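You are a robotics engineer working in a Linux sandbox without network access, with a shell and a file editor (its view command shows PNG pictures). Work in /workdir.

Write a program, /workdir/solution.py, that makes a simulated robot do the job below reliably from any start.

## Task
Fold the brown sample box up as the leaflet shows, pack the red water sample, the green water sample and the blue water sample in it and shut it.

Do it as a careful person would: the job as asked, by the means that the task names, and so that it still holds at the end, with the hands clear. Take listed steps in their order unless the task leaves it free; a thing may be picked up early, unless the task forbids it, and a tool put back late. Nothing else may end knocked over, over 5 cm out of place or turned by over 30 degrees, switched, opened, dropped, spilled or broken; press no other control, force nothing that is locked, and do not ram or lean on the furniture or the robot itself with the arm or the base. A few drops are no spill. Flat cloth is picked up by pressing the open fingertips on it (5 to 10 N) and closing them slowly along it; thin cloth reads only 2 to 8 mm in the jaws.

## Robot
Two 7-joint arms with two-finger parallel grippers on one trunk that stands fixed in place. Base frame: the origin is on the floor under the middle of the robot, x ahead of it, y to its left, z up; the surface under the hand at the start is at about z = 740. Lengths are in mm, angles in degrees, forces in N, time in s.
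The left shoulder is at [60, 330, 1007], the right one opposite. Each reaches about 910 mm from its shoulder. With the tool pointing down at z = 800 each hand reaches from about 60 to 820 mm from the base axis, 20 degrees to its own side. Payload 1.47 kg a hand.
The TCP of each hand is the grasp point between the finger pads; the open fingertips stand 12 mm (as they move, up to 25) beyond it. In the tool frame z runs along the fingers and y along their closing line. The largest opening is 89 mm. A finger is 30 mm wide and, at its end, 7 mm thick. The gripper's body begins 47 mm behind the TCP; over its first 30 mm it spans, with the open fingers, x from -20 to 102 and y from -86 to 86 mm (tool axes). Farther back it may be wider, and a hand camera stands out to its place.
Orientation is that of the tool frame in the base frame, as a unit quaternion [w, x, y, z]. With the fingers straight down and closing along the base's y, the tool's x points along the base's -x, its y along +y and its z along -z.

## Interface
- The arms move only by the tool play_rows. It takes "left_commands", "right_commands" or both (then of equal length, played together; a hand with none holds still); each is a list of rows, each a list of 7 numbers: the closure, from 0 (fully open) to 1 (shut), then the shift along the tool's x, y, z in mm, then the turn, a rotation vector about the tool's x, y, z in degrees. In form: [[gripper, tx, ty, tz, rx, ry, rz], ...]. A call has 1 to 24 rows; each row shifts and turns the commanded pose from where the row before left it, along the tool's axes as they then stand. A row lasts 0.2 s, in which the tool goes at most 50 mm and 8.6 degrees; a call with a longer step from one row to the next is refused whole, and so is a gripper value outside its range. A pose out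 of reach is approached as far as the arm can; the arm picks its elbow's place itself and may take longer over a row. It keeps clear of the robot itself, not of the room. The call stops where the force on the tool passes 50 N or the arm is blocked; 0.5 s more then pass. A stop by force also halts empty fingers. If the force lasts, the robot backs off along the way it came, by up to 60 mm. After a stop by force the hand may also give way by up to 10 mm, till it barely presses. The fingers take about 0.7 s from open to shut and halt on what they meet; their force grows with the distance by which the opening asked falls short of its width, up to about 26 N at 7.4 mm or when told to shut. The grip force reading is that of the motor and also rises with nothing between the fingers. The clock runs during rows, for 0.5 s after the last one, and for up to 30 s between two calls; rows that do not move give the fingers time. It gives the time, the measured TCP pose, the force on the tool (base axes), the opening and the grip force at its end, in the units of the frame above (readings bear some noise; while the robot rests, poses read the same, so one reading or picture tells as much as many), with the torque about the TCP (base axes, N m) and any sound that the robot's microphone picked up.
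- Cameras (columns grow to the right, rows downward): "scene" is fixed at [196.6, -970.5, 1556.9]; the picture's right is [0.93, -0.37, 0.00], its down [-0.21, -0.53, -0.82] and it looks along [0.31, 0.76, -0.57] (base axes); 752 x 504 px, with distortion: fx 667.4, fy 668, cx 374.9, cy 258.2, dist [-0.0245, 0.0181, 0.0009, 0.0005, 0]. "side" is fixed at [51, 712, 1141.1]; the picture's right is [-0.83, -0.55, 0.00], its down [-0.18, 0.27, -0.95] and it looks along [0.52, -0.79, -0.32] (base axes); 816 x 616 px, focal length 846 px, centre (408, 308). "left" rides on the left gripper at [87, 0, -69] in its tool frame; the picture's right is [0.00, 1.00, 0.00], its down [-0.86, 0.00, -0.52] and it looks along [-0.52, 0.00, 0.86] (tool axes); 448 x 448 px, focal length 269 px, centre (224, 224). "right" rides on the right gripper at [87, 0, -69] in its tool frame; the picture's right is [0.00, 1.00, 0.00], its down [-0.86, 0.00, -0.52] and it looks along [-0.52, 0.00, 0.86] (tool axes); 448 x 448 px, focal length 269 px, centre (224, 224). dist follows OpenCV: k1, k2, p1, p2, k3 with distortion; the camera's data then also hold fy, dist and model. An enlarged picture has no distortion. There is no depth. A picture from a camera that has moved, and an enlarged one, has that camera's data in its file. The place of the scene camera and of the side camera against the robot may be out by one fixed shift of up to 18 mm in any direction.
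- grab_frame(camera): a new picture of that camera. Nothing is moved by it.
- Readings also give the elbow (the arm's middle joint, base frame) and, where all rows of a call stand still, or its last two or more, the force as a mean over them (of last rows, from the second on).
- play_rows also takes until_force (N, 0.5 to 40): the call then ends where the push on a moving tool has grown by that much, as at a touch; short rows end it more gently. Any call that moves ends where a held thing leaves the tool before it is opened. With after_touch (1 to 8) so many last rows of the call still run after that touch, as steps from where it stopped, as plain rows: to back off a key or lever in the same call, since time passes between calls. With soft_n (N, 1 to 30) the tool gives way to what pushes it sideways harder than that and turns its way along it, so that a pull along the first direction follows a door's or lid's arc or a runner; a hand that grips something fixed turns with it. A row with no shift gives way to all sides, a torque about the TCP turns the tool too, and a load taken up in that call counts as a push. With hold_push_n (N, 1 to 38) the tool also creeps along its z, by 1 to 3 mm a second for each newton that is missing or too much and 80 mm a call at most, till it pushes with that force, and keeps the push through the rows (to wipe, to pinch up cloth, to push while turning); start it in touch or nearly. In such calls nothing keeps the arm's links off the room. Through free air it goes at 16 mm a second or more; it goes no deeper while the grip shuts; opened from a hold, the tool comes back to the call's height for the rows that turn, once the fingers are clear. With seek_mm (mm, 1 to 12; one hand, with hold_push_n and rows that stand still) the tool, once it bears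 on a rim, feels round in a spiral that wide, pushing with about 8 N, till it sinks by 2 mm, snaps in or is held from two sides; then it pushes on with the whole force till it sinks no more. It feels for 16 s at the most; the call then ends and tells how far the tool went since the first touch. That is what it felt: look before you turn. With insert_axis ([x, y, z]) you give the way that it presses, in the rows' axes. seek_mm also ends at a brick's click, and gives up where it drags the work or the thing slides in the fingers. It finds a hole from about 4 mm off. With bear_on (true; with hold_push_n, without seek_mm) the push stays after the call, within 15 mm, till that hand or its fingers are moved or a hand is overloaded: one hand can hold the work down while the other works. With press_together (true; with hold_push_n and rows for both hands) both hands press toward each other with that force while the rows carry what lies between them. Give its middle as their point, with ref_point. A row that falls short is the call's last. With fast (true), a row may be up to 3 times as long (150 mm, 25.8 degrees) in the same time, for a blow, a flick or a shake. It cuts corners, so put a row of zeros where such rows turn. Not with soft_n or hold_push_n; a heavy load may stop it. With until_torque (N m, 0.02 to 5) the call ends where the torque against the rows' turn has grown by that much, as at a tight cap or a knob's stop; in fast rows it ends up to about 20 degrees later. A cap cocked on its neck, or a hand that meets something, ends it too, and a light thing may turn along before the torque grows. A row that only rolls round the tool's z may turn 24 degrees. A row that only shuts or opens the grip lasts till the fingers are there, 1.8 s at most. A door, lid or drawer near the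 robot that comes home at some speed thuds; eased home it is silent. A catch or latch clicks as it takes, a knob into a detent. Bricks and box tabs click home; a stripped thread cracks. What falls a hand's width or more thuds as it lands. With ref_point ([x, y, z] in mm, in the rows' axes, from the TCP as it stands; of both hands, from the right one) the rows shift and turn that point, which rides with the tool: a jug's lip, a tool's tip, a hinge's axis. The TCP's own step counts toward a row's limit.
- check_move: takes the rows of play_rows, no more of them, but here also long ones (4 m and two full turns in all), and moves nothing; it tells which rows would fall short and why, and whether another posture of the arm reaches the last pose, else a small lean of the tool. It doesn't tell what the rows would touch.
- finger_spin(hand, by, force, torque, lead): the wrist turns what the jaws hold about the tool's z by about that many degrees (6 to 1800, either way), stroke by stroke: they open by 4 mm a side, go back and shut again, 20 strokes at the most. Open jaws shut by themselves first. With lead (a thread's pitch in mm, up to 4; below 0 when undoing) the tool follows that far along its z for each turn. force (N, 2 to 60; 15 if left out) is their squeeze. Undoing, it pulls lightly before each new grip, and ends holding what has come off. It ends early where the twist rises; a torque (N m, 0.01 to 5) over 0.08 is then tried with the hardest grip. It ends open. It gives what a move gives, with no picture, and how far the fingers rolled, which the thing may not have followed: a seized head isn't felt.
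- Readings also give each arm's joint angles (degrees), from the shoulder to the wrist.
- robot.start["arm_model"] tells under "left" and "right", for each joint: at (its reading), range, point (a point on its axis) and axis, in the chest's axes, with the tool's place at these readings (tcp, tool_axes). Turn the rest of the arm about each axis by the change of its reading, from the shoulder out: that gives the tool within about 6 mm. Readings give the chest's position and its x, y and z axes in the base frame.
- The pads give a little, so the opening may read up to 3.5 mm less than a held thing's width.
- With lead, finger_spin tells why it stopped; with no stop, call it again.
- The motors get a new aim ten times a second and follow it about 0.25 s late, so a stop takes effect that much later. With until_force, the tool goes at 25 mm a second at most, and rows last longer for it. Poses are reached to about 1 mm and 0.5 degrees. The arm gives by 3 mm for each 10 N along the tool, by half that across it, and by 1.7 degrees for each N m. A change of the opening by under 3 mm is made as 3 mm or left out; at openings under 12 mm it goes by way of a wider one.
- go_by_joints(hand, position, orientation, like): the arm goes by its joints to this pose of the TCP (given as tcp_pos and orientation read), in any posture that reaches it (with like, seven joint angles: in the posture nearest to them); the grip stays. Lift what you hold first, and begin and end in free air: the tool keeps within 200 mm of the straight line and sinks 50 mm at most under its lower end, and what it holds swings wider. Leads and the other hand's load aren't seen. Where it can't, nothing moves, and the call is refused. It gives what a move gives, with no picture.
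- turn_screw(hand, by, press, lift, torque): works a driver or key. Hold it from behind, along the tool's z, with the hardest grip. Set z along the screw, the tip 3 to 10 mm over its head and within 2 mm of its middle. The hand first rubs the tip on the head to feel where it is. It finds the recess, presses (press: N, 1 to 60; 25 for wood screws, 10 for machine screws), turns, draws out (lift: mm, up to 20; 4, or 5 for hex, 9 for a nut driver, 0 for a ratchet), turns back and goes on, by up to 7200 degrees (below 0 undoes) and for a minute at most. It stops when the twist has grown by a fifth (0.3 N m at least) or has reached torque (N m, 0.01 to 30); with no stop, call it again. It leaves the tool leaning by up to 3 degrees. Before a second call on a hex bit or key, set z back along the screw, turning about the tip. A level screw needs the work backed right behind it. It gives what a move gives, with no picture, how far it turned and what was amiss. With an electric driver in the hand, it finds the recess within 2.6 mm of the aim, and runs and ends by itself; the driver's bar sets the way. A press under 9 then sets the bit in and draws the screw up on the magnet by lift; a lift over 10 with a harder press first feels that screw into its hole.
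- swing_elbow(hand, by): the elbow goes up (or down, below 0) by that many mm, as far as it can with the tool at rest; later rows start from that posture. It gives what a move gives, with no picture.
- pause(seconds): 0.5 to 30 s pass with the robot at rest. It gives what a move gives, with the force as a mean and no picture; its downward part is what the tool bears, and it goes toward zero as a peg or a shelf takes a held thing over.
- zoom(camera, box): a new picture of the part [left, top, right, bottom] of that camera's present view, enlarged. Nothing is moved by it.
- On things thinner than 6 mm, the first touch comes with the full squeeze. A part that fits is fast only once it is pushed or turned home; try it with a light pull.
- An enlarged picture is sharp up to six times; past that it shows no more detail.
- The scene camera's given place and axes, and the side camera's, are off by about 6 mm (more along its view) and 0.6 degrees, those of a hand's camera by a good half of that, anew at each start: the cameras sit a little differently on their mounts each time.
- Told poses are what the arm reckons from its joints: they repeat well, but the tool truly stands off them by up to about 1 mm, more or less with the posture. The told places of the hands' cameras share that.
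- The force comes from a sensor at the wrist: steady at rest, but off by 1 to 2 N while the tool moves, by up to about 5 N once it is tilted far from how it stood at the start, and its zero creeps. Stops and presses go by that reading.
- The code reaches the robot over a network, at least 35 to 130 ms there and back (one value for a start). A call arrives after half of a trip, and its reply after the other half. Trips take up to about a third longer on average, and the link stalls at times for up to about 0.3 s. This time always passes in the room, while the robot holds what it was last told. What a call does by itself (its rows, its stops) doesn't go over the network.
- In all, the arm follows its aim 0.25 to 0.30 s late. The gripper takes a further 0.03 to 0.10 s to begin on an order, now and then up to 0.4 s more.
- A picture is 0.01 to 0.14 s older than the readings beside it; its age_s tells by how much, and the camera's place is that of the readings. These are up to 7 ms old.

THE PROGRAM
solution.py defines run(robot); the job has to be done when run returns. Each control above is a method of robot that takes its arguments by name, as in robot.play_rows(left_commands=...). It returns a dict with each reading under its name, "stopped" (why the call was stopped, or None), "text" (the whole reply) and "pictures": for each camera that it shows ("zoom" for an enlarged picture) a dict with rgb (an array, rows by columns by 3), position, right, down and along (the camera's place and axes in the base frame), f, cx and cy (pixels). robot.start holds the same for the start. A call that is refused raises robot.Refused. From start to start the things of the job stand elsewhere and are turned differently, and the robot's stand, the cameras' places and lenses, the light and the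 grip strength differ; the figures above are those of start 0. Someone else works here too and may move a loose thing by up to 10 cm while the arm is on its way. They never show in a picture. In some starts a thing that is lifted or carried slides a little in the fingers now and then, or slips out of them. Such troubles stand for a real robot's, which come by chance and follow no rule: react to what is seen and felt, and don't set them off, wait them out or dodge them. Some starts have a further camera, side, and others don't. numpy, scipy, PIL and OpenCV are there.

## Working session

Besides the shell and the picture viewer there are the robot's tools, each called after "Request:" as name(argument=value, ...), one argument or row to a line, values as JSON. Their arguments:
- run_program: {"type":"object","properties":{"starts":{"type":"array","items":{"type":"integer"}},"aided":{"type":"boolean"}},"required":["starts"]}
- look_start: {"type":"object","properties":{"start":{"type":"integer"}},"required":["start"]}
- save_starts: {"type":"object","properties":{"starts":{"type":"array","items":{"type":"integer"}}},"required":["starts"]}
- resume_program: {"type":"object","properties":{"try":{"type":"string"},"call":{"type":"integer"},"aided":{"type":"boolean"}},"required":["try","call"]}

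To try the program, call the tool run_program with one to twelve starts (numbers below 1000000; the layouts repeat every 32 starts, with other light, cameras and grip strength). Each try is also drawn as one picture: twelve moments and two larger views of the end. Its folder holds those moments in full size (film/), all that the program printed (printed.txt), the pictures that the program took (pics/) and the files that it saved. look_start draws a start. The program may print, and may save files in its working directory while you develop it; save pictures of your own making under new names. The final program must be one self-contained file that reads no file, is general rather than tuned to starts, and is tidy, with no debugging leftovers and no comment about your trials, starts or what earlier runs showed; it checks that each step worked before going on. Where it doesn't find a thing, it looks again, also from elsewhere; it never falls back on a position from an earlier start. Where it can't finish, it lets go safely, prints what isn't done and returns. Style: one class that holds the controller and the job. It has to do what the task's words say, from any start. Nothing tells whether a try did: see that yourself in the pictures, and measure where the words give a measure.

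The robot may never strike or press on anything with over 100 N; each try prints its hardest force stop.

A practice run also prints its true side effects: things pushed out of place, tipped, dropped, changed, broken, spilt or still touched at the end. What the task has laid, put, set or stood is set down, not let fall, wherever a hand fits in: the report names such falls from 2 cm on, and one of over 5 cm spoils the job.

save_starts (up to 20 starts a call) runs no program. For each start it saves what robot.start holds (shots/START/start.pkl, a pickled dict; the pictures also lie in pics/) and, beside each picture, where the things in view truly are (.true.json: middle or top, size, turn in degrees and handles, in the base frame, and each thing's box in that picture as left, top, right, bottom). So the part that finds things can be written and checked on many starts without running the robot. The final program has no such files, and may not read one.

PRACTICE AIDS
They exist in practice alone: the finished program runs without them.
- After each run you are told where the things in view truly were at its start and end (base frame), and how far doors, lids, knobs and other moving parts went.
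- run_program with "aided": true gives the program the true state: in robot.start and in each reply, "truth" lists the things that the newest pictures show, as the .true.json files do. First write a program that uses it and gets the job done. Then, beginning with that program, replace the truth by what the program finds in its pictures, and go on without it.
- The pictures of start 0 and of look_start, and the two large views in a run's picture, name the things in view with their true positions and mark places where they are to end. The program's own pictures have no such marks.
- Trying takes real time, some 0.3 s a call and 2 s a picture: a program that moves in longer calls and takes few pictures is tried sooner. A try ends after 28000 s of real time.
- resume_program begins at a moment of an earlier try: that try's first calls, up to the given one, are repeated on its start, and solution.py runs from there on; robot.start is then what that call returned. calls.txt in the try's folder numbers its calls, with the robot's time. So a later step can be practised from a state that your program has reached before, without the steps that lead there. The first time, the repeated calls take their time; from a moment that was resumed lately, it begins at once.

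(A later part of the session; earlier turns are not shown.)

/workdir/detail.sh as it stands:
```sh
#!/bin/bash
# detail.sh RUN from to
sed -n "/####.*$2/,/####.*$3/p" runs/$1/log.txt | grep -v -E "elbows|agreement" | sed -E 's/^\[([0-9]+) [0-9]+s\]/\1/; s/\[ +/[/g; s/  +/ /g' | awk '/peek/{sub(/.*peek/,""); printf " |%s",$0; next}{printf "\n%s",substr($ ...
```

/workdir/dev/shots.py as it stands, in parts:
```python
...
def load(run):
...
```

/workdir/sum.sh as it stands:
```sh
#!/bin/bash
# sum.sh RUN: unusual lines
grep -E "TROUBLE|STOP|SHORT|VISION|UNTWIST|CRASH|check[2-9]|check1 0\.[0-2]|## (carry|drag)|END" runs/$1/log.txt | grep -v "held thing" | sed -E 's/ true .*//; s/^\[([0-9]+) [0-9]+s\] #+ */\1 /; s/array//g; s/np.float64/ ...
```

```bash
cd /workdir; for r in 36 45 46 32 48 49 50 51 52 53; do echo "== $r"; W=90 ./sum.sh 057_start$r; done
```

```text
== 36
9 carry blue (([718.7, 216.9]), (114.0)) -> (([700., 300.]), -2.6837751594689845);51 drag [ 617.7 82. -141.2] -> [ 560. 60. -210.] ['red', 'green'];51 carry red (([ 669.3, -203.6]), (-6.0)) -> (([760., 200.]), -10.520784313874362);65 carry green (([429.5, 28.9]), (-92.0)) -> (([780., 400.]), 5.552971033036804);168 drag [ 566.1 60.8 -209.1] -> [ 560. 60. -210.] [];239 TROUBLE there is no table beside the edge of the card;244 UNTWIST [ 15.4 -2.4 -0.5 104.4 -0.3 77.8 104.8] [ 5.1 39.9 35.4 50.3 158.1 -95. -58.3];254 check3 0.37 at [567.2 63.4] -210.0 A=0 B=2 C=88 err [0.2 1.1] -0.3 ;263 TROUBLE there is no table beside the edge of the card;275 check3 0.36 at [568.2 64.6] -209.9 A=0 B=2 C=88 err [-0.3 1.2] 0.0 ;343 UNTWIST [108.2 36.6 -72.6 134. -66.8 -21.8 95.6] [ 17.4 24.1 2.7 107. 4.5 53.1 136.3] ;346 UNTWIST [-80.7 -23.3 132.7 142.9 7.8 -14.7 22.2] [ 17.3 24.1 2.6 106.8 4.6 53.3 136.6];373 UNTWIST [-53.6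 -19.9 68.5 107.6 19. 80.3 100.3] [ 11.2 -12.6 0.2 115.3 -0.1 77.4 101.7;376 drag [ 576. 67.5 -209.5] -> [ 620. -60. -330.] [];442 UNTWIST [-36.3 0.8 49.1 101.4 -0.6 78.1 102.7] [ 15.2 4.3 5.6 96.7 -0.4 78.9 111. ] [-;451 check3 0.39 at [622.2 -57.7] -330.1 F=0 err [0.2 1.4] -0.0 ;483 carry red (([764.6, 199.1]), (-11.0)) -> (([584.9, -76.4]), (-239.8367258981135));500 carry green (([783.3, 400.7]), (-174.0)) -> (([624.3, -53.6]), (-239.70628492566436));517 carry blue (([702. , 300.7]), (-2.0)) -> (([663.6, -31.9]), (-239.64560863930438));581 UNTWIST [ 71.7 4.7 -56.2 98.7 3.9 78.5 105. ] [ 19.1 1.7 -3.9 99.8 -0.1 78.7 105.1] [-;590 check3 0.41 at [629.8 -58.6] -330.1 D=49 L=46 err [0.5 0.7] -0.3 ;621 check3 0.40 at [632.8 -61.8] -330.2 D=49 L=47 err [0.8 0.8] 0.1 ;621 drag [ 632.8 -61.8 -330.2] -> [ 620. -60. -330.] [];657 UNTWIST [ 62.8 4.4 -45.9 98.3 3.6 78.5 106. ] [ 71. 2. -57.7 100.6 1.6 78.3 103.1] [ 6;665 UNTWIST [ 56.8 27.4 -51.9 75.7 21.6 86.7 26.9] [ 5.2 16.9 12.1 80.9 -3.4 82.6 37.3] [-;668 check3 0.41 at [625.4 -61.3] -330.9 D=50 L=50 err [0.7 0.7] -0.2 ;700 check3 0.41 at [634.5 -75.6] -330.9 D=50 L=52 err [0.6 0.3] -0.4 ;704 END ['lid'];
== 45
2 UNTWIST [ 3.6 -3.8 12.4 103.3 0.8 80.5 -144. ] [ 94.1 -27.5 -68.2 105.4 -25.6 85.7 -129.;12 carry blue (([693.3, 23.4]), (0.0)) -> (([680., 140.]), -17.037767795625633);47 drag [ 520.6 -50.7 -145.7] -> [ 530. -60. -240.] ['red', 'green'];47 carry red (([ 370.6, -173.2]), (-66.0)) -> (([ 560., -380.]), -5.710593137499642);58 carry green (([ 305.6, -104.6]), (57.0)) -> (([720., 260.]), -6.054191894114834);211 SHORT left hand : row 2 (row 2: the arm would meet the other arm; short by 23.0 mm and;212 SHORT left hand : row 1 (row 1: the arm would meet the other arm; short by 10.0 mm and;213 STOP stopped in row 5 (right hand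): the force on the tool passed its limit at 80 N (th;215 check1 0.29 ['red', 'green'] at [538.5 -64.8] -240.1 A=60 B=12 C=76 err [-1.1 -2.8] 0.;216 STOP stopped in row 4 (left hand): the force on the tool passed its limit at 58 N (the;216 TROUBLE stopped in row 4 (left hand): the force on the tool passed its limit at 58 N (;217 STOP stopped in row 3 (left hand): the force on the tool passed its limit at 59 N (the;220 STOP stopped in row 3 (right hand): the force on the tool passed its limit at 53 N (th;226 check3 0.32 ['red', 'green', 'blue'] at [539.3 -62.5] -240.2 A=51 B=4 C=87 err [-0.5 -;284 UNTWIST [ 132.5 39.3 -116. 111.7 34.8 88.1 99.6] [ -8.2 -29.8 8.2 129.8 3.9 79.3 88.2];308 UNTWIST [-13.5 -18.4 43.5 115.7 12.9 77.9 115.7] [ -5.5 -29.9 8.3 130.1 4.3 79.2 90.9];337 drag [ 550.6 -63.2 -240.2] -> [ 560. -60. -210.] [];349 carry red (([ 559.5, -378.6]), (-6.0)) -> (([595.2, -86.4]), (-120.17687457396946));366 carry green (([700.7, 263.8]), (83.0)) -> (([556.3, -63.6]), (-120.20465119689308));386 carry blue (([678. , 140.6]), (73.0)) -> (([517.6, -41.1]), (-120.21321562199432));448 UNTWIST [ 8.8 4.4 20.9 97.8 -1.9 78. 120. ] [ 131.4 10.9 -131.1 110. 8.8 77.6 87.8] [ ;454 END [];
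== 46
2 UNTWIST [ 15.9 -4.1 0.6 103.7 0. 80.3 -143.6] [ 94. -27. -68.3 105.3 -25.1 85.7 -130.1] ;36 drag [ 573.3 9.2 -130.9] -> [ 560. -30. -240.] ['red', 'green'];36 carry red (([ 447.5, -158.6]), (-77.0)) -> (([740., 280.]), -4.205357001708586);49 carry green (([ 583.8, -256.3]), (167.0)) -> (([780., 120.]), -16.260204708311957);288 drag [ 580.1 -23.9 -238.7] -> [ 620. 0. -210.] [];325 carry red (([735.8, 280.6]), (19.0)) -> (([659.2, -28.2]), (-120.57542547568096));344 carry green (([781. , 120.1]), (163.0)) -> (([620.3, -5.9]), (-120.59889513251039));358 carry blue (([669.9, 179.6]), (88.0)) -> (([581.6, 17. ]), (-120.56834720242264));398 drag [ 624.5 -3.2 -210.6] -> [ 620. 0. -210.] [];440 END [];
== 32
2 UNTWIST [ 51.2 -5. -33.1 103.9 -2.5 80.2 -141.5] [ 70.6 -12.8 -55. 106.5 -10.6 80.9 -142;35 drag [576.2 -10.3 74.7] -> [470. -30. 30.] [];101 carry red (([ 365.3, -174.4]), (-79.0)) -> (([ 320., -220.]), 22.932100437589785);203 SHORT left hand : row 7 (row 7: joint 5, 7 at its end ; short by 6.0 mm and 6.0 degree;205 UNTWIST [ 87.7 29.9 -39.8 112.3 176.3 -5.9 173.9] [21.8 46.8 8.3 78.3 -6.4 75.2 2.6] [;208 UNTWIST [-61.1 -57.3 120.4 123.4 52.4 -0.8 20.9] [21.7 46.8 8.3 78.2 -6.4 75.3 2.6] [-;226 UNTWIST [-41.3 -34.9 44.9 123.1 24.3 83.6 85.1] [ 23. -18.3 1.9 121.2 0.7 77. 114.8] [;236 check3 0.34 at [470. -59.5] 8.1 A=51 B=20 C=91 err [ 0.7 -0.4] -0.3 ;268 UNTWIST [ 138.7 32.6 -136.3 122.5 22.3 82.7 84.8] [ 50.5 -16.6 -20.7 118.1 -5.7 77.5 1;331 carry blue (([463.7, 233.6]), (169.0)) -> (([460., 320.]), -1.4320961841646465);333 UNTWIST [ -1.6 0.5 15. 138.2 -0.2 41.1 2.2] [ 39.1 -62. -34.3 144. -29.9 92.5 109.6] [;365 carry red (([ 317. , -222.5]), (23.0)) -> (([433.2, -65.3]), (98.27246710524413));382 carry green (([ 630.5, -212.1]), (148.0)) -> (([478.5, -58.5]),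 (98.3629623124929));397 carry blue (([459.8, 319.4]), (178.0)) -> (([523. , -52.2]), (98.43185758126629));458 UNTWIST [ 84.5 -26.2 -51.9 116.5 -20.6 80.8 128.5] [ 19.7 -14.8 0.3 117.9 0. 76.9 110.;462 END [];
== 48
2 UNTWIST [ 34.6 -4.2 -17.5 103.7 -1.2 80.2 -142.7] [ 75.6 -14.8 -58.8 106.5 -12.6 81.2 -1;36 drag [427.7 35.8 -78.1] -> [380. 30. -60.] [];284 drag [412.7 24.3 -57.8] -> [380. 30. -60.] [];296 carry red (([ 373.5, -172.8]), (148.0)) -> (([361.1, 70. ]), (30.080781894583083));311 carry green (([ 590.1, -177.8]), (107.0)) -> (([383.6, 31.4]), (30.039346556700693));329 carry blue (([371.3, 241.8]), (-146.0)) -> (([406.4, -7.7]), (30.059833475603796));362 SHORT right hand : row 16 (row 16: joint 6, 7 at its end ; short by 3.0 mm and 6.0 deg;363 UNTWIST [ -3.9 -19.3 10.9 121.7 3.8 77.3 96. ] [ -91.5 -60.4 69.7 98.3 -113.2 -94.7 17;365 UNTWIST [ -3.7 -19.2 10.9 121.3 3.8 77.7 95.4] [-32.9 -16.5 55.2 111.4 14.1 78.4 108.2;397 END [];
== 49
2 UNTWIST [ 35. -4.2 -17.7 103.7 -1.3 80.4 -142.5] [ 96.6 -30.1 -68.8 105. -28.1 87.2 -127;35 drag [473.3 -43.1 98. ] -> [470. -30. 150.] ['red'];35 carry red (([ 358.4, -225.7]), (26.0)) -> (([320., 160.]), 62.049030972109826);203 SHORT right hand : row 8 (row 8: joint 5, 7 at its end ; short by 14.0 mm and 13.0 deg;204 SHORT right hand : row 3 (row 3: the arm would meet the other arm; short by 13.0 mm an;205 UNTWIST [ 41.4 56.2 -15.6 62.5 13.4 82.6 -3. ] [ 90.7 24.2 -46.5 122.6 175. -1.1 175.9;223 UNTWIST [ 68.7 -11.7 -29. 113.2 -6. 77.1 131.9] [-53.7 -39.5 41.8 126.7 25.9 85.2 68.8;228 UNTWIST [ 104.5 -27. -60.1 113. -23.4 81.9 -109.2] [ 31.2 -25.6 -26.8 124.3 -11.6 79.1;235 check3 0.36 at [478.8 -11. ] 153.8 A=55 B=5 C=109 err [ 0.3 -0.3] -0.3 ;268 UNTWIST [ 27.5 -10.7 9.1 113.8 1.7 76.9 126.6] [ 132.8 37.3 -142.7 127.6 21.8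 83.9 71.;299 carry green (([ 563. , -226.1]), (-137.0)) -> (([ 640., -220.]), 10.738897100905442);333 UNTWIST [ 18.5 -15. 17.9 117.4 4.9 76.7 124.5] [-53.8 -45.8 39.1 129.9 27. 89. 65.3] [;358 carry red (([322.3, 163.5]), (62.0)) -> (([523.3, -36.3]), (242.67233105770387));373 carry green (([ 640.8, -219.3]), (9.0)) -> (([483.2, -15.8]), (242.73826756314241));390 carry blue (([443.8, 191.9]), (122.0)) -> (([443.3, 4.9]), (242.6843036283131));436 check1 0.33 at [482.2 -17.6] 152.6 err [-3.6 -6.5] -0.4 VISION-OFF;437 hover at [482.2 -17.6] 152.6 err [-3.4 -6.3] -0.1 VISION-OFF;457 UNTWIST [ 22.5 -11.7 6.2 115. 1.4 76.7 118.1] [ 125.8 36.6 -131.2 121.6 26.9 84.9 75.6;461 END [];
== 50
3 UNTWIST [ 71.7 -6.6 -52. 103.6 -5.3 80.6 -139.2] [ 60.5 -10.3 -46.8 106.5 -7.5 80.4 -144;36 drag [ 519.8 33.9 -119.9] -> [ 530. 60. -210.] ['red', 'green'];36 carry red (([422.3, -95.6]), (13.0)) -> (([720., 320.]), -0.8680514497455426);49 carry green (([ 507.9, -193.4]), (3.0)) -> (([760., 180.]), -12.094757077012101);74 TROUBLE the green sample cannot be seen from close by;156 drag [ 540.6 41.6 -122.4] -> [ 590. 60. -240.] ['green', 'blue'];156 carry green (([ 507.7, -194. ]), (2.0)) -> (([800., 220.]), -8.455027677177453);180 TROUBLE the green sample cannot be seen from close by;189 check3 0.36 at [540.8 41.6] -122.4 B=0 C=1 err [ 0.8 -0.4] 0.2 ;189 drag [ 540.8 41.6 -122.4] -> [ 590. 60. -240.] ['green', 'blue'];189 carry green (([ 507.7, -193.9]), (3.0)) -> (([800., 220.]), -8.455027677177453);216 TROUBLE the green sample cannot be seen from close by;227 check3 0.36 at [540.5 41.5] -122.4 B=5 C=1 err [ 0.5 -0.5] 0.2 ;227 drag [ 540.5 41.5 -122.4] -> [ 590. 60. -240.] ['green', 'blue'];227 carry green (([ 507.7, -194.1]), (3.0)) -> (([800., 220.]), -8.455027677177453);255 TROUBLE the green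 sample cannot be seen from close by;265 UNTWIST [ 58.7 27.6 -55.2 77.5 22.2 86.1 25.7] [ 5. 17.6 13.8 80.5 -3.9 82.3 38.9] [-1;268 check3 0.37 at [540.6 41.4] -122.4 B=5 C=1 err [ 0.6 -0.6] 0.2 ;268 drag [ 540.6 41.4 -122.4] -> [ 590. 60. -240.] ['green', 'blue'];268 carry green (([ 508.2, -193.4]), (3.0)) -> (([800., 220.]), -8.455027677177453);292 TROUBLE the green sample cannot be seen from close by;301 check3 0.36 at [540.8 41.5] -122.4 B=1 C=1 err [ 0.8 -0.5] 0.2 ;303 END ['inner wall', 'front wall', 'wall top', 'left wing', 'right wing', 'flap', 'back ;
== 51
2 UNTWIST [ 23.4 -4.2 -6.7 103.9 -0.5 80.1 -142.9] [ 93.4 -26.5 -68.2 105.3 -24.5 85.4 -13;12 carry green (([ 437.6, -193.1]), (152.0)) -> (([620., 180.]), -14.995079129175986);54 drag [ 518.7 -34.6 -156.5] -> [ 470. 0. -180.] ['red'];54 carry red (([ 332.9, -133. ]), (127.0)) -> (([ 540., -360.]), -3.576334374997351);173 check3 0.37 at [495. -39.5] 180.5 Rf=57 err [-0.6 -0.9] 0.1 ;299 drag [503.7 -24.1 178.8] -> [470. 0. 180.] [];311 SHORT left hand : row 9 (row 9: the arm would meet the other arm; short by 24.0 mm and;312 SHORT left hand : row 1 (row 1: the arm would meet the other arm; short by 29.0 mm and;313 SHORT left hand : row 1 (row 1: the arm would meet the other arm; short by 29.0 mm and;313 TROUBLE a hand does not get to its place;319 UNTWIST [ 46.4 -3.8 -16. 106.6 -0.9 77. -129.6] [ 90.4 -58.6 -58.3 114.5 -47.5 100.6 -;326 check3 0.38 ['blue'] at [469.2 0.2] 180.6 Rw=5 err [-1.2 0.1] -0.0 ;326 drag [469.2 0.2 180.6] -> [440. -30. 180.] [];345 UNTWIST [ 27.1 47.1 49. 88.4 -45.4 62.3 -1. ] [-10.3 39.7 27.5 89.5 -5.8 93.3 19.1] [ ;348 TROUBLE a hand does not get to its place;360 check3 0.37 ['blue'] at [439.8 -30. ] 180.1 Rw=3 err [-0.4 -0.1] 0.1 ;360 drag [439.8 -30. 180.1] -> [470. 0. 150.] [];420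 carry red (([ 539.9, -360.3]), (176.0)) -> (([511.9, -26.8]), (240.19418225635943));437 carry green (([620.2, 181.6]), (167.0)) -> (([472.9, -4.2]), (240.18568036961125));451 carry blue (([725.8, 106.8]), (19.0)) -> (([433.6, 17.7]), (240.17854934653298));488 UNTWIST [-11.1 -18.3 41.6 115.9 12. 78.3 116.2] [ 29. -31.1 -18.1 129.7 -9.2 80.1 104.;515 UNTWIST [ 10.6 -15.4 14.2 117.8 3.7 77.2 113.5] [ 134.5 33.8 -133.3 121.7 24. 83.6 82.;519 END [];
== 52
2 UNTWIST [ 8.4 -3.6 7.9 103.2 0.5 80.6 -143.8] [ 94.9 -28. -68.7 105.1 -25.8 86.1 -129.3];13 carry green (([ 407.2, -288.5]), (-34.0)) -> (([640., 40.]), -26.56505117707799);49 drag [ 552.8 -201.9 46.3] -> [ 470. -210. -0.] [];133 STOP stopped in row 3 (left hand): the force on the tool passed its limit at 50 N (the;313 drag [ 514.2 -223.3 3.3] -> [ 500. -210. 0.] [];326 carry red (([ 302.3, -109.1]), (68.0)) -> (([ 455.2, -205.8]), (90.15859433168355));343 carry green (([640.7, 42.6]), (-28.0)) -> (([ 499.9, -205.3]), (90.24809919531798));358 carry blue (([751.9, -50.3]), (56.0)) -> (([ 544.9, -204.8]), (90.12356436997862));425 UNTWIST [ 43. -63.1 -35.7 143. -31.7 94.5 112.3] [-26.3 -47. 7.1 146. 5.2 80.8 67.7] [;426 END [];
== 53
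3 UNTWIST [ 71.6 -6.9 -51.8 103.7 -5.6 80.5 -139. ] [ 58.1 -9.7 -44.8 106.6 -6.8 80.1 -145;37 drag [ 558.9 60.8 -118.5] -> [ 560. 60. -210.] ['green'];37 carry green (([ 591.5, -154.9]), (-163.0)) -> (([700., 300.]), -2.6837751594689845);118 drag [ 573.1 59.7 -210.1] -> [ 560. 90. -210.] ['red'];118 carry red (([351.5, -13.8]), (-110.0)) -> (([ 580., -260.]), 7.666804261814177);191 UNTWIST [ 15.4 29.4 -3.1 99.5 9.3 53. 157.1] [ -0.5 32.8 42.1 122.9 25.3 -5. 123.4] [ ;325 carry red (([ 578.5, -260.4]), (-171.0)) -> (([614. , 68.3]), (-119.87994497716488));343 carry green (([700. , 299.2]), (88.0)) -> (([574.8, 90.6]), (-119.88542578082283));360 carry blue (([756.1, 197.4]), (0.0)) -> (([536.1, 113.1]), (-119.85914060106876));375 UNTWIST [-45.6 -10.9 59.1 108.1 10. 77.3 100.9] [ 8.2 -6.2 8. 109.2 0.9 76.7 106. ] [-;424 UNTWIST [ 5.4 -0.1 5.7 102.5 0. 77.5 101. ] [131.3 -24.8 -94. 95.5 -25.1 83. 130. ] [ ;429 END [];
```

```bash
cd /workdir && ./detail.sh 057_start36 "fold the lid" zzz | head -48; echo; awk '/####.*fold the lid/{f=1} f' runs/057_start49/log.txt | grep -v elbows | sed -E 's/^\[([0-9]+) [0-9]+s\]/\1/; s/\[ +/[/g; s/  +/ /g' | cut -c1-110 | sed -n '10,36p'
```

```text
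557 #### fold the lid
558 6 l tip [0.7 198.1 227.8] e [0.8 0.2 -0.1] F [-1.7 -1. 0.1] w 84.7 85.0 g 0.1
558 5 r tip [-0.2 -2.2 224.4] e [-0.1 0.1 0.2] F [0.1 0.1 0.3] w 0.0 0.0 g 13.8
560 ## hover at [626.9 -56. ] -329.9 err [0.2 0.1] -0.0 true Ls=90 Rs=89 Lf=90 Rf=90 Lb=87 Rb=90 A=90 B=78 C=101 D=
561 6 r tip [0.3 -1.5 46.7] e [0.4 0.8 0.5] F [0.2 -0. 0.5] w 0.0 0.0 g 13.8
561 ## pair 7 left 1 right 0
562 5 r tip [0.7 -1.8 38.8] e [0.7 0.4 -7.5] F [-5.4 0.1 14.6] w 0.0 0.0 g 14.6
563 5 l tip [0.1 198.6 105.8] e [0.2 0.7 0.7] F [-1.4 -0.8 0.3] w 84.7 85.0 g 0.2
564 14 l tip [-0.2 50.6 94.1] e [-0.2 -0.1 1. ] F [-1.3 -0.8 0.9] w 85.1 85.0 g 0.3
565 8 r tip [-0.9 -128.3 81.9] e [-0.9 0.5 -3.7] F [0. 0. 0.4] w 0.0 0.0 g 14.3
566 1 r tip [-0.6 -128.5 85.3] e [-0.7 0.2 -0.3] F [0.3 0.1 0.8] w 0.0 0.0 g 14.4
567 6 l tip [0.6 30.8 53.2] e [0.6 0.2 1. ] F [-1.6 -0.7 2. ] w 85.1 85.0 g 0.9
568 3 r tip [-0.5 -88. 84.8] e [-0.6 0.7 -0.8] F [0.3 -0.2 0.2] w 0.0 0.0 g 13.9
569 12 r tip [-0.5 -63.5 63. ] e [-0.6 -1.6 -0.8] F [1.1 -3.5 0.3] w 0.0 0.0 g 15.1
570 1 l tip [0.6 30.6 52.2] e [0.6 0.6 1.2] F [-2. 2.2 1.3] w 86.1 85.0 g 2.5
570 1 r tip [-0.8 -64.3 58.2] e [-0.9 -1. -0.5] F [-0.5 -3. 1.4] w 0.0 0.0 g 15.0
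571 1 l tip [0.2 29.9 50.7] e [0.2 0.7 1.2] F [-1.6 1.3 1.1] w 85.7 85.0 g 1.3
571 1 r tip [-1.1 -65.1 53.1] e [-1.1 -0.5 -0.6] F [0.6 -2.7 0.6] w 0.0 0.0 g 15.2
572 1 l tip [0.1 29.1 48.9] e [0.1 0.7 0.8] F [-1.6 0.7 1.2] w 85.7 85.0 g 1.6
572 1 r tip [-1.1 -66.3 47.6] e [-1.2 -0.7 -0.9] F [1.1 -2.6 0.3] w 0.0 0.0 g 14.7
573 4 r tip [-0.9 -80.1 50.8] e [-1. 0.4 -0.7] F [0.1 0. 0.1] w 0.0 0.0 g 14.3
574 4 r tip [-0.4 -110.8 90.6] e [-0.5 -0.2 -0.9] F [0.3 -0.2 -0.1] w 0.0 0.0 g 14.4
575 8 l tip [1.2 20.2 50.8] e [1.1 -4.8 13.2] F [-1.5 -3.5 14. ] w 87.6 85.0 g 1.8
577 10 l tip [0.3 35.4 107.8] e [0.3 0.1 1.3] F [-1.8 -0.7 0.8] w 85.1 85.0 g 0.3
578 3 l tip [0. 35.8 205.8] e [0. 0.5 -0.5] F [-1.2 -1. 0. ] w 85.1 85.0 g 0.1
578 3 r tip [-1.1 -110.4 201.1] e [-1.2 0.1 -1.1] F [0.5 0.1 -0.2] w 0.0 0.0 g 13.8
579 1 r tip [-0.4 -110.1 203. ] e [0.7 0.3 0.8] F [-0.1 -0.1 0.4] w 0.0 0.0 g 14.3
580 4 l tip [33.3 251.2 302.9] e [0.4 0.9 0. ] F [-1. -0.7 -0.4] w 88.7 88.9 g 0.0
580 4 r tip [-157. -78.1 303.5] e [0.7 0.4 0.8] F [-0.1 -0.1 0. ] w 88.3 88.9 g 0.1
581 ## UNTWIST [71.7 4.7 -56.2 98.7 3.9 78.5 105. ] [19.1 1.7 -3.9 99.8 -0.1 78.7 105.1] [-16.4 -46.4 0. 145.3 0. 8
582 6 l tip [32.7 250.5 303.5] e [-0.1 0.2 0.6] F [-1.4 -0.9 0.3] w 88.7 88.9 g 0.1
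582 1 r tip [-157.1 -78.2 303.1] e [0.7 0.3 0.4] F [-0.1 0.1 0.4] w 88.3 88.9 g 0.0
585 15 l tip [65.6 252.1 302.8] e [0.2 0.2 -0.1] F [-1.3 -0.7 0.2] w 88.7 88.9 g 0.0
585 15 r tip [-164.7 -145.7 303.1] e [0.8 0.3 0.4] F [0.1 -0.3 0.5] w 88.3 88.9 g 0.0
588 11 l tip [69.1 180.6 302.6] e [-0.6 -0.4 -0.3] F [-1.3 -1.3 -0.3] w 88.7 88.9 g 0.1
588 11 r tip [-90.1 -95.6 303.2] e [0.4 0.5 0.5] F [0.1 0.1 0.4] w 88.3 88.9 g 0.0
590 ## check3 0.41 at [629.8 -58.6] -330.1 D=49 L=46 err [0.5 0.7] -0.3 true Ls=90 Rs=89 Lf=90 Rf=90 Lb=87 Rb=89 A=
591 3 l tip [-0.6 197.6 221.9] e [-0.5 -0.4 -0.1] F [-1.6 -0.7 0.6] w 84.7 85.0 g 0.0
591 6 r tip [-0.4 -2.2 218.5] e [-0.3 0.1 0.1] F [0. 0. -0.1] w 0.0 0.0 g 17.8
593 ## hover at [629.8 -58.6] -330.1 err [0.4 0.6] -0.3 true Ls=90 Rs=89 Lf=90 Rf=90 Lb=87 Rb=89 A=90 B=78 C=101 D=
594 6 r tip [-0.2 -2.1 46.9] e [-0.1 0.2 0.7] F [0.2 0.2 0.2] w 0.0 0.0 g 17.4
594 ## pair 3 left 1 right 0
595 5 r tip [1.4 -2.1 38.8] e [1.4 0.1 -7.5] F [-3.7 0.3 13.7] w 0.0 0.0 g 15.4
596 4 l tip [-0.3 198.3 104.6] e [-0.2 0.4 -0.4] F [-1.5 -0.8 0.8] w 84.7 85.0 g 0.0
597 14 l tip [0. 50.2 95.3] e [-0. -0.6 2. ] F [-2. 0.6 3.1] w 85.7 85.0 g 0.9
598 8 r tip [-1.7 -128.3 81.2] e [-1.3 0.5 -4.4] F [0. 0. -0.1] w 0.0 0.0 g 17.2
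599 1 r tip [0.3 -128.7 85.8] e [0.3 0.1 0.2] F [0. 0.1 0.1] w 0.0 0.0 g 17.1

437 ## hover at [482.2 -17.6] 152.6 err [-3.4 -6.3] -0.1 VISION-OFF true Ls=89 Rs=89 Lf=90 Rf=90 Lb=90 Rb=90 A
438 6 l tip [1. -2.4 47. ] e [0.9 0. 1. ] F [-0.6 -0.1 0.1] w 0.0 0.0 g 19.6
438 ## pair 17 right 0 left 0
439 5 l tip [-0.4 -1.8 41.8] e [-0.5 0.5 -4.3] F [3.6 -1.2 13.8] w 0.0 0.0 g 19.0
440 4 r tip [0.9 197.9 105.9] e [0.8 -0.1 0.9] F [1. 0.3 -0.6] w 84.9 85.0 g 0.1
441 14 r tip [2.1 51. 93.2] e [2. 0.3 0.2] F [1.2 1. -0.2] w 84.9 85.0 g 0.1
442 8 l tip [2.5 -128.4 82.7] e [2.4 0.3 -2.9] F [0.4 0.5 0. ] w 0.0 0.0 g 19.8
443 1 l tip [-0.1 -128.5 85.4] e [-0.2 0.2 -0.2] F [-0. -0.1 -0.2] w 0.0 0.0 g 20.0
444 6 r tip [2.2 30.2 52.3] e [2.2 -0.5 0. ] F [1. 0.1 0.7] w 85.2 85.0 g 1.0
445 3 l tip [0.4 -88.3 85.2] e [0.3 0.4 -0.4] F [-0.4 0. 0.1] w 0.0 0.0 g 19.3
446 12 l tip [-0.4 -63.5 63.8] e [-0.5 -1.7 0.1] F [-0.5 -4.1 1.5] w 0.0 0.0 g 18.9
447 1 r tip [2.7 31.4 50.7] e [2.7 1.5 -0.2] F [0.7 3.6 -2.1] w 85.6 85.0 g 2.0
447 1 l tip [-0.2 -64.3 58.7] e [-0.4 -1. -0. ] F [0.1 -3.2 1.3] w 0.0 0.0 g 19.0
448 1 r tip [1.8 30.5 49.1] e [1.7 1.3 -0.4] F [0.9 3. -1.7] w 85.6 85.0 g 1.6
448 1 l tip [0. -65.9 53.7] e [-0.1 -1.3 0.1] F [-0.7 -2.7 0.8] w 0.0 0.0 g 19.0
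449 1 r tip [2.4 29.6 47.9] e [2.3 1.2 -0.1] F [0.9 3.5 -1.4] w 85.6 85.0 g 1.4
449 1 l tip [0. -66.8 48.5] e [-0.1 -1.1 0. ] F [-0.1 -3. 0.5] w 0.0 0.0 g 18.7
450 4 l tip [0. -81. 51.3] e [0. -0.3 -0.2] F [0. 0.4 0. ] w 0.0 0.0 g 19.7
451 4 l tip [0.1 -110.8 91.1] e [0.1 -0.1 -0.4] F [0.3 0. 0. ] w 0.0 0.0 g 19.3
452 8 r tip [2.2 24.9 37.7] e [2.2 -0.3 1.2] F [0.4 0.4 2.2] w 85.2 85.0 g 0.8
454 10 r tip [2.2 35.1 106.9] e [2.2 -0.2 0.5] F [-0.1 -0.2 -0.1] w 84.9 85.0 g 0.0
455 3 l tip [0.1 -110.1 198.4] e [0.1 0.6 -0.2] F [0.1 -0. 0. ] w 0.0 0.0 g 19.6
455 3 r tip [2.8 34.3 202.6] e [2.8 -1. -0.1] F [0.2 -0.4 -0.3] w 84.9 85.0 g 0.0
456 3 l tip [116. -99.3 301.9] e [-0.1 0.3 -1. ] F [-0.1 0. -0.1] w 88.7 88.9 g 0.1
456 5 r tip [-59.8 238.3 303.6] e [-0.9 0.5 0.7] F [-0.1 -0.4 -0.3] w 88.7 88.9 g 0.0
457 ## UNTWIST [22.5 -11.7 6.2 115. 1.4 76.7 118.1] [125.8 36.6 -131.2 121.6 26.9 84.9 75.6] [22.5 -11.7 6.2 1
458 1 l tip [116.1 -99.3 302. ] e [-0. 0.2 -0.9] F [-0.2 -0. -0.1] w 88.7 88.9 g 0.0
```

View /workdir/runs/057_start36/film.png

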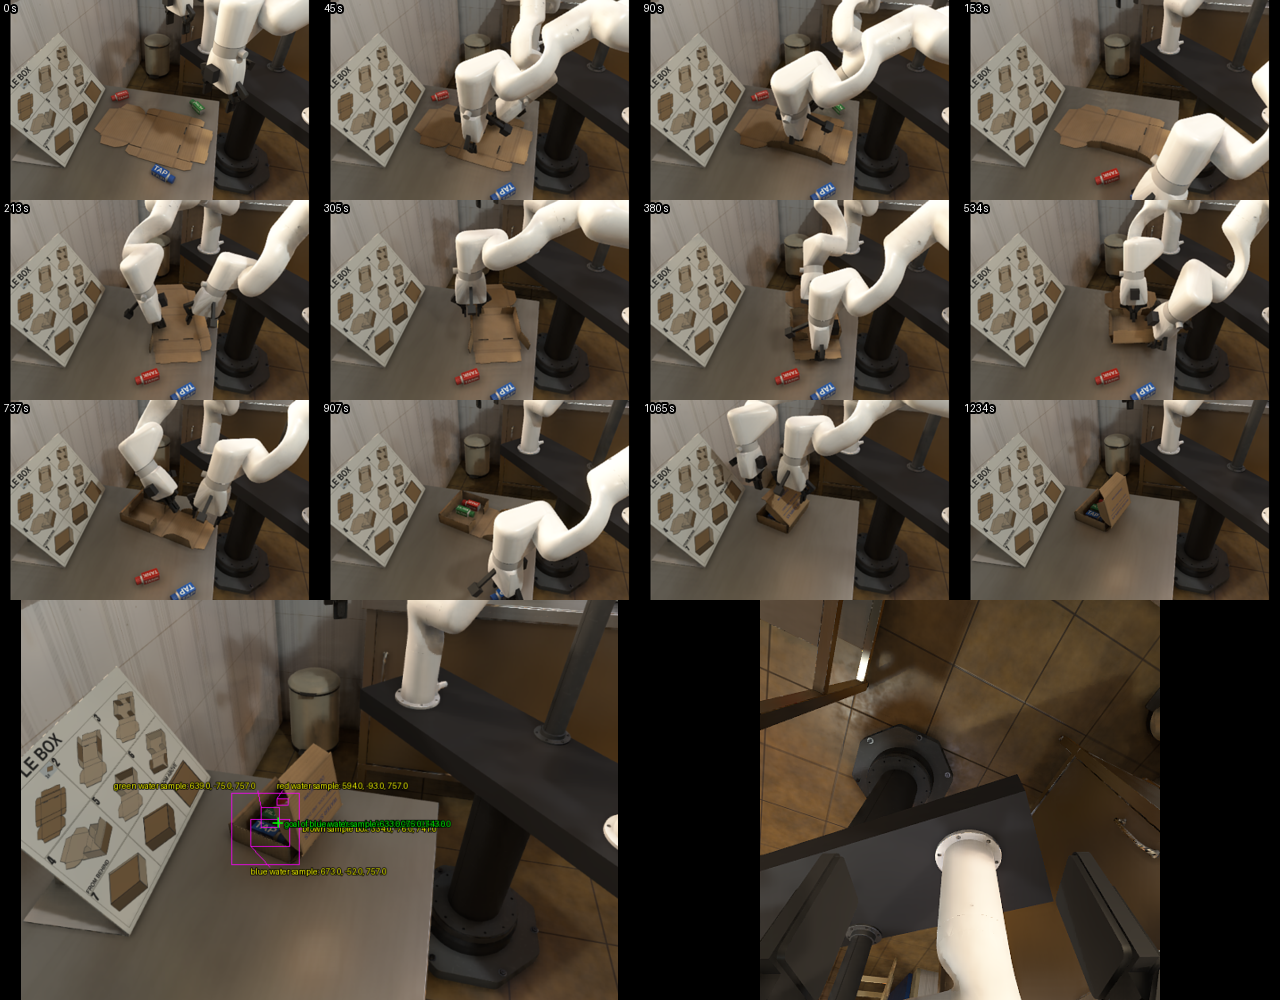

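```bash
cd /workdir && grep -E "## (check|hover|pair)|####" runs/057_start36/log.txt | sed -n '/left wing/,$p' | sed -E 's/^\[([0-9]+) [0-9]+s\]/\1/; s/at \[[^]]*\] [-0-9.]+//; s/Ls=.*Lb/Lb/' | grep -v "hover" | cut -c1-150; for r in 45 46 32 48 49 51 52 53; do grep -A100 "pack the blue" runs/057_start$r/log.txt | grep check | head -2 | tail -1 | sed -E 's/.*Lb/Lb/'; done; ./detail.sh 057_start36 "fold the lid" zzz | grep -E "^[0-9]+ (8 l|12 r|14 l)"
```

```text
340 ####  fold the left wing
350 ## pair 14 right 1 left 10
376 ## check1 0.35 ['red']  Lw=98 err [1.1 1.5] 0.0  true Lb=86 Rb=90 A=89 B=79 C=100 Lw=94
376 ####  fold the right wing
389 ## check1 0.36    err [0.3 1.1] -0.1  true Lb=86 Rb=90 A=90 B=78 C=100 Lw=94
393 ## pair 12 left 0 right 32
417 ## check1 0.37   Rw=98 err [-0.   0.7] -0.2  true Lb=86 Rb=90 A=90 B=78 C=100 Lw=94 Rw=95
417 ####  fold the flap
422 ## pair 21 left 1 right 11
451 ## check3 0.39   F=0 err [0.2 1.4] -0.0  true Lb=86 Rb=90 A=90 B=78 C=100 Lw=94 Rw=95
456 ## pair 21 left 1 right 8
483 ## check1 0.35   F=51 err [-0.7  0.9] 0.2  true Lb=86 Rb=90 A=90 B=78 C=101 Lw=94 Rw=95 F=53
483 ####  slide the box
483 ####  pack the red sample
500 ## check1 0.38    err [-0.2  1.1] 0.3  true Lb=86 Rb=90 A=90 B=78 C=101 Lw=94 Rw=95 F=53
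500 ####  pack the green sample
517 ## check1 0.37    err [0.7 0.1] -0.1  true Lb=86 Rb=90 A=90 B=78 C=101 Lw=94 Rw=95 F=53
517 ####  pack the blue sample
535 ## check1 0.38    err [-0.   0.2] 0.3  true Lb=86 Rb=90 A=90 B=78 C=101 Lw=94 Rw=95 F=53
535 ####  fold the back wall
540 ## pair 10 left 0 right 0
557 ## check1 0.39   D=47 L=25 err [0.3 0.3] -0.0  true Lb=87 Rb=90 A=90 B=78 C=101 D=48 L=23 Lw=90 Rw=95 F=53
557 ####  fold the lid
561 ## pair 7 left 1 right 0
590 ## check3 0.41   D=49 L=46 err [0.5 0.7] -0.3  true Lb=87 Rb=89 A=90 B=78 C=101 D=51 L=45 Lw=90 Rw=94 F=60
594 ## pair 3 left 1 right 0
621 ## check3 0.40   D=49 L=47 err [0.8 0.8] 0.1  true Lb=87 Rb=89 A=90 B=78 C=101 D=51 L=46 Lw=90 Rw=93 F=61
632 ## check1 0.38    err [0.4 0.8] -0.8  true Lb=87 Rb=89 A=90 B=78 C=101 D=42 L=45 Lw=88 Rw=93 F=61
637 ## pair 8 left 1 right 0
668 ## check3 0.41   D=50 L=50 err [0.7 0.7] -0.2  true Lb=87 Rb=88 A=90 B=78 C=101 D=51 L=50 Lw=88 Rw=92 F=50
672 ## pair 6 left 1 right 0
700 ## check3 0.41   D=50 L=52 err [0.6 0.3] -0.4  true Lb=87 Rb=89 A=90 B=78 C=101 D=52 L=51 Lw=88 Rw=90 F=40
Lb=90 Rb=94 A=89 B=79 C=100 D=49 L=23 Lw=92 Rw=94 F=53
Lb=94 Rb=90 A=89 B=88 C=91 D=49 L=23 Lw=96 Rw=90 F=52
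Lb=90 Rb=92 A=90 B=78 C=101 D=49 L=23 Lw=96 Rw=91 F=56
Lb=90 Rb=90 A=89 B=92 C=87 D=49 L=24 Lw=95 Rw=90 F=57
Lb=90 Rb=90 A=89 B=79 C=100 D=49 L=23 Lw=90 Rw=94 F=56
Lb=90 Rb=95 A=89 B=79 C=100 D=49 L=23 Lw=91 Rw=95 F=53
Lb=96 Rb=88 A=90 B=78 C=101 D=49 L=23 Lw=90 Rw=96 F=54
Lb=88 Rb=92 A=89 B=83 C=96 D=49 L=23 Lw=95 Rw=90 F=51
564 14 l tip [-0.2 50.6 94.1] e [-0.2 -0.1 1. ] F [-1.3 -0.8 0.9] w 85.1 85.0 g 0.3
569 12 r tip [-0.5 -63.5 63. ] e [-0.6 -1.6 -0.8] F [1.1 -3.5 0.3] w 0.0 0.0 g 15.1
575 8 l tip [1.2 20.2 50.8] e [1.1 -4.8 13.2] F [-1.5 -3.5 14. ] w 87.6 85.0 g 1.8
597 14 l tip [0. 50.2 95.3] e [-0. -0.6 2. ] F [-2. 0.6 3.1] w 85.7 85.0 g 0.9
602 12 r tip [-0.2 -63.8 63.4] e [-0.1 -1.9 -0.4] F [0.1 -3.4 0.3] w 0.0 0.0 g 15.3
608 8 l tip [1.5 19.8 50.2] e [1.4 -5.3 12.8] F [-0.9 -2.4 13.3] w 87.2 85.0 g 2.3
624 12 r tip [-79.8 -0.8 19.6] e [1.5 -0.7 4. ] F [-1. 0.7 7. ] w 22.0 22.0 g 0.1
640 14 l tip [-0.9 50.9 96. ] e [-0.9 0.3 2.8] F [-2.1 0.5 3.3] w 85.1 85.0 g 1.3
645 12 r tip [-1.3 -63.8 62.4] e [-1.2 -2. -1.4] F [0.7 -3.3 0.2] w 0.0 0.0 g 15.0
651 8 l tip [-0.2 23.6 42.2] e [-0.3 -1.6 5.1] F [-1.5 -1.1 6. ] w 86.5 85.0 g 3.1
675 14 l tip [0.2 50.6 96.5] e [0.2 -0.4 2.8] F [-1.9 0.6 4.3] w 86.8 85.0 g 2.7
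680 12 r tip [-0.4 -66.4 62.1] e [-0.4 -4.6 -1.7] F [0.6 -5.6 -1.2] w 0.0 0.0 g 12.7
686 8 l tip [0.4 23.8 40.8] e [0.4 -1.4 3.7] F [-1.7 -0.9 5.5] w 86.5 85.0 g 2.7
701 8 l tip [-59. 578.4 268.2] e [1.5 0.1 0.3] F [-0.8 -0.7 0.3] w 88.7 88.9 g 0.0
```

```bash
cd /workdir && cat > dev/bot.py <<'EOF'
import sys,pickle,numpy as np
for run in sys.argv[1:]:
    sh,st=pickle.load(open(f'/workdir/runs/{run}/dev.pkl','rb'))
    for s in sh:
        if s['hand']=='right' and s['place'] and len(s['state']['todo'])<=2 and len(s['state']['packed'])>=2:
            c,y=s['place']; r=np.exp(-1j*np.radians(y)); o=[]
            for k in ('red','green','blue'):
                if k in s['fresh']:
                    t=s['truth'][k]; p=(complex(*t['centre'][:2])-complex(*c))*r; o.append(f"{k[0]} {p.real:.0f},{p.imag:.0f},{t['centre'][2]:.0f} {(t['yaw']-y)%360:.0f}")
            print(run,s['call'],s['tag'][:12],' | '.join(o))
EOF
python3 dev/bot.py 057_start36 | awk 'NR<16'; cat dev/v1.py; ls runs/057_start36/film; ls runs/057_start36/pics | tail -50 | head -24 | tr '\n' ' '
```

```text
057_start36 535 check  r -48,0,757 271 | g -1,2,757 91 | b 45,4,757 90
057_start36 539 hover back w r -48,0,757 271 | g -0,2,757 91 | b 45,4,757 90
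057_start36 557 check back w r -47,-0,757 271 | g -2,0,757 91 | b 46,3,757 90
057_start36 560 hover lid r -47,-0,757 271 | g -2,0,757 91 | b 46,2,757 90
057_start36 584 check back w r -47,1,757 271 | g -1,-0,757 91 | b 46,2,757 90
057_start36 587 check back w r -47,1,757 271 | g -1,-0,757 91 | b 46,2,757 90
057_start36 590 check back w r -47,1,757 271 | g -1,-0,757 91 | b 46,2,757 90
057_start36 593 hover lid r -47,1,757 271 | g -1,-1,757 91 | b 46,2,757 90
057_start36 615 check back w r -47,2,757 271 | g 1,0,757 91 | b 47,3,757 90
057_start36 618 check back w r -47,2,757 271 | g 1,0,757 91 | b 47,3,757 90
057_start36 621 check back w r -47,2,757 271 | g 1,0,757 91 | b 47,3,757 90
057_start36 623 hover lid r -47,2,757 271 | g 1,0,757 91 | b 47,3,757 90
057_start36 632 check  r -42,4,757 277 | g 1,-1,757 91 | b 47,2,757 89
057_start36 636 hover lid r -42,4,757 277 | g 2,-1,757 91 | b 47,2,757 89
057_start36 660 check back w r -43,5,757 278 | g 4,-2,757 92 | b 46,2,757 90
import sys; sys.path.insert(0,'/workdir/dev')
from shots import *
S=offline.load()
run=sys.argv[1]; keys=sys.argv[2].split('|')
sh,st=load(run); ims=[]
for s in sh:
    if s['tag'].startswith('check') and any(s['tag'][6:].startswith(k) for k in keys) and s['place']:
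        d=restore(S,s); d.centre,d.yaw=s['place']; v=view(d,s)
        c=d.project(v,d.at(0,30,20)).astype(int); im=cv2.copyMakeBorder(v.rgb[...,::-1],200,200,200,200,0)[c[1]+50:c[1]+350,c[0]+50:c[0]+350]
        im=cv2.resize(im,None,fx=1.3,fy=1.3,interpolation=cv2.INTER_CUBIC); cv2.putText(im,s['tag'][6:22],(4,14),0,0.5,(0,0,255)); ims.append(im)
sheet(ims[:12],4)
00_0s.png
01_45s.png
02_90s.png
03_153s.png
04_213s.png
05_305s.png
06_380s.png
07_534s.png
08_737s.png
09_907s.png
10_1065s.png
11_1234s.png
667_left.json 667_left.png 668_right.json 668_right.png 670_left.json 670_left.png 671_right.json 671_right.png 673_left.json 673_left.png 674_right.json 674_right.png 676_right.json 676_right.png 684_left.json 684_left.png 685_right.json 685_right.png 688_left.json 688_left.png 689_right.json 689_right.png 713_left.json 713_left.png 
```

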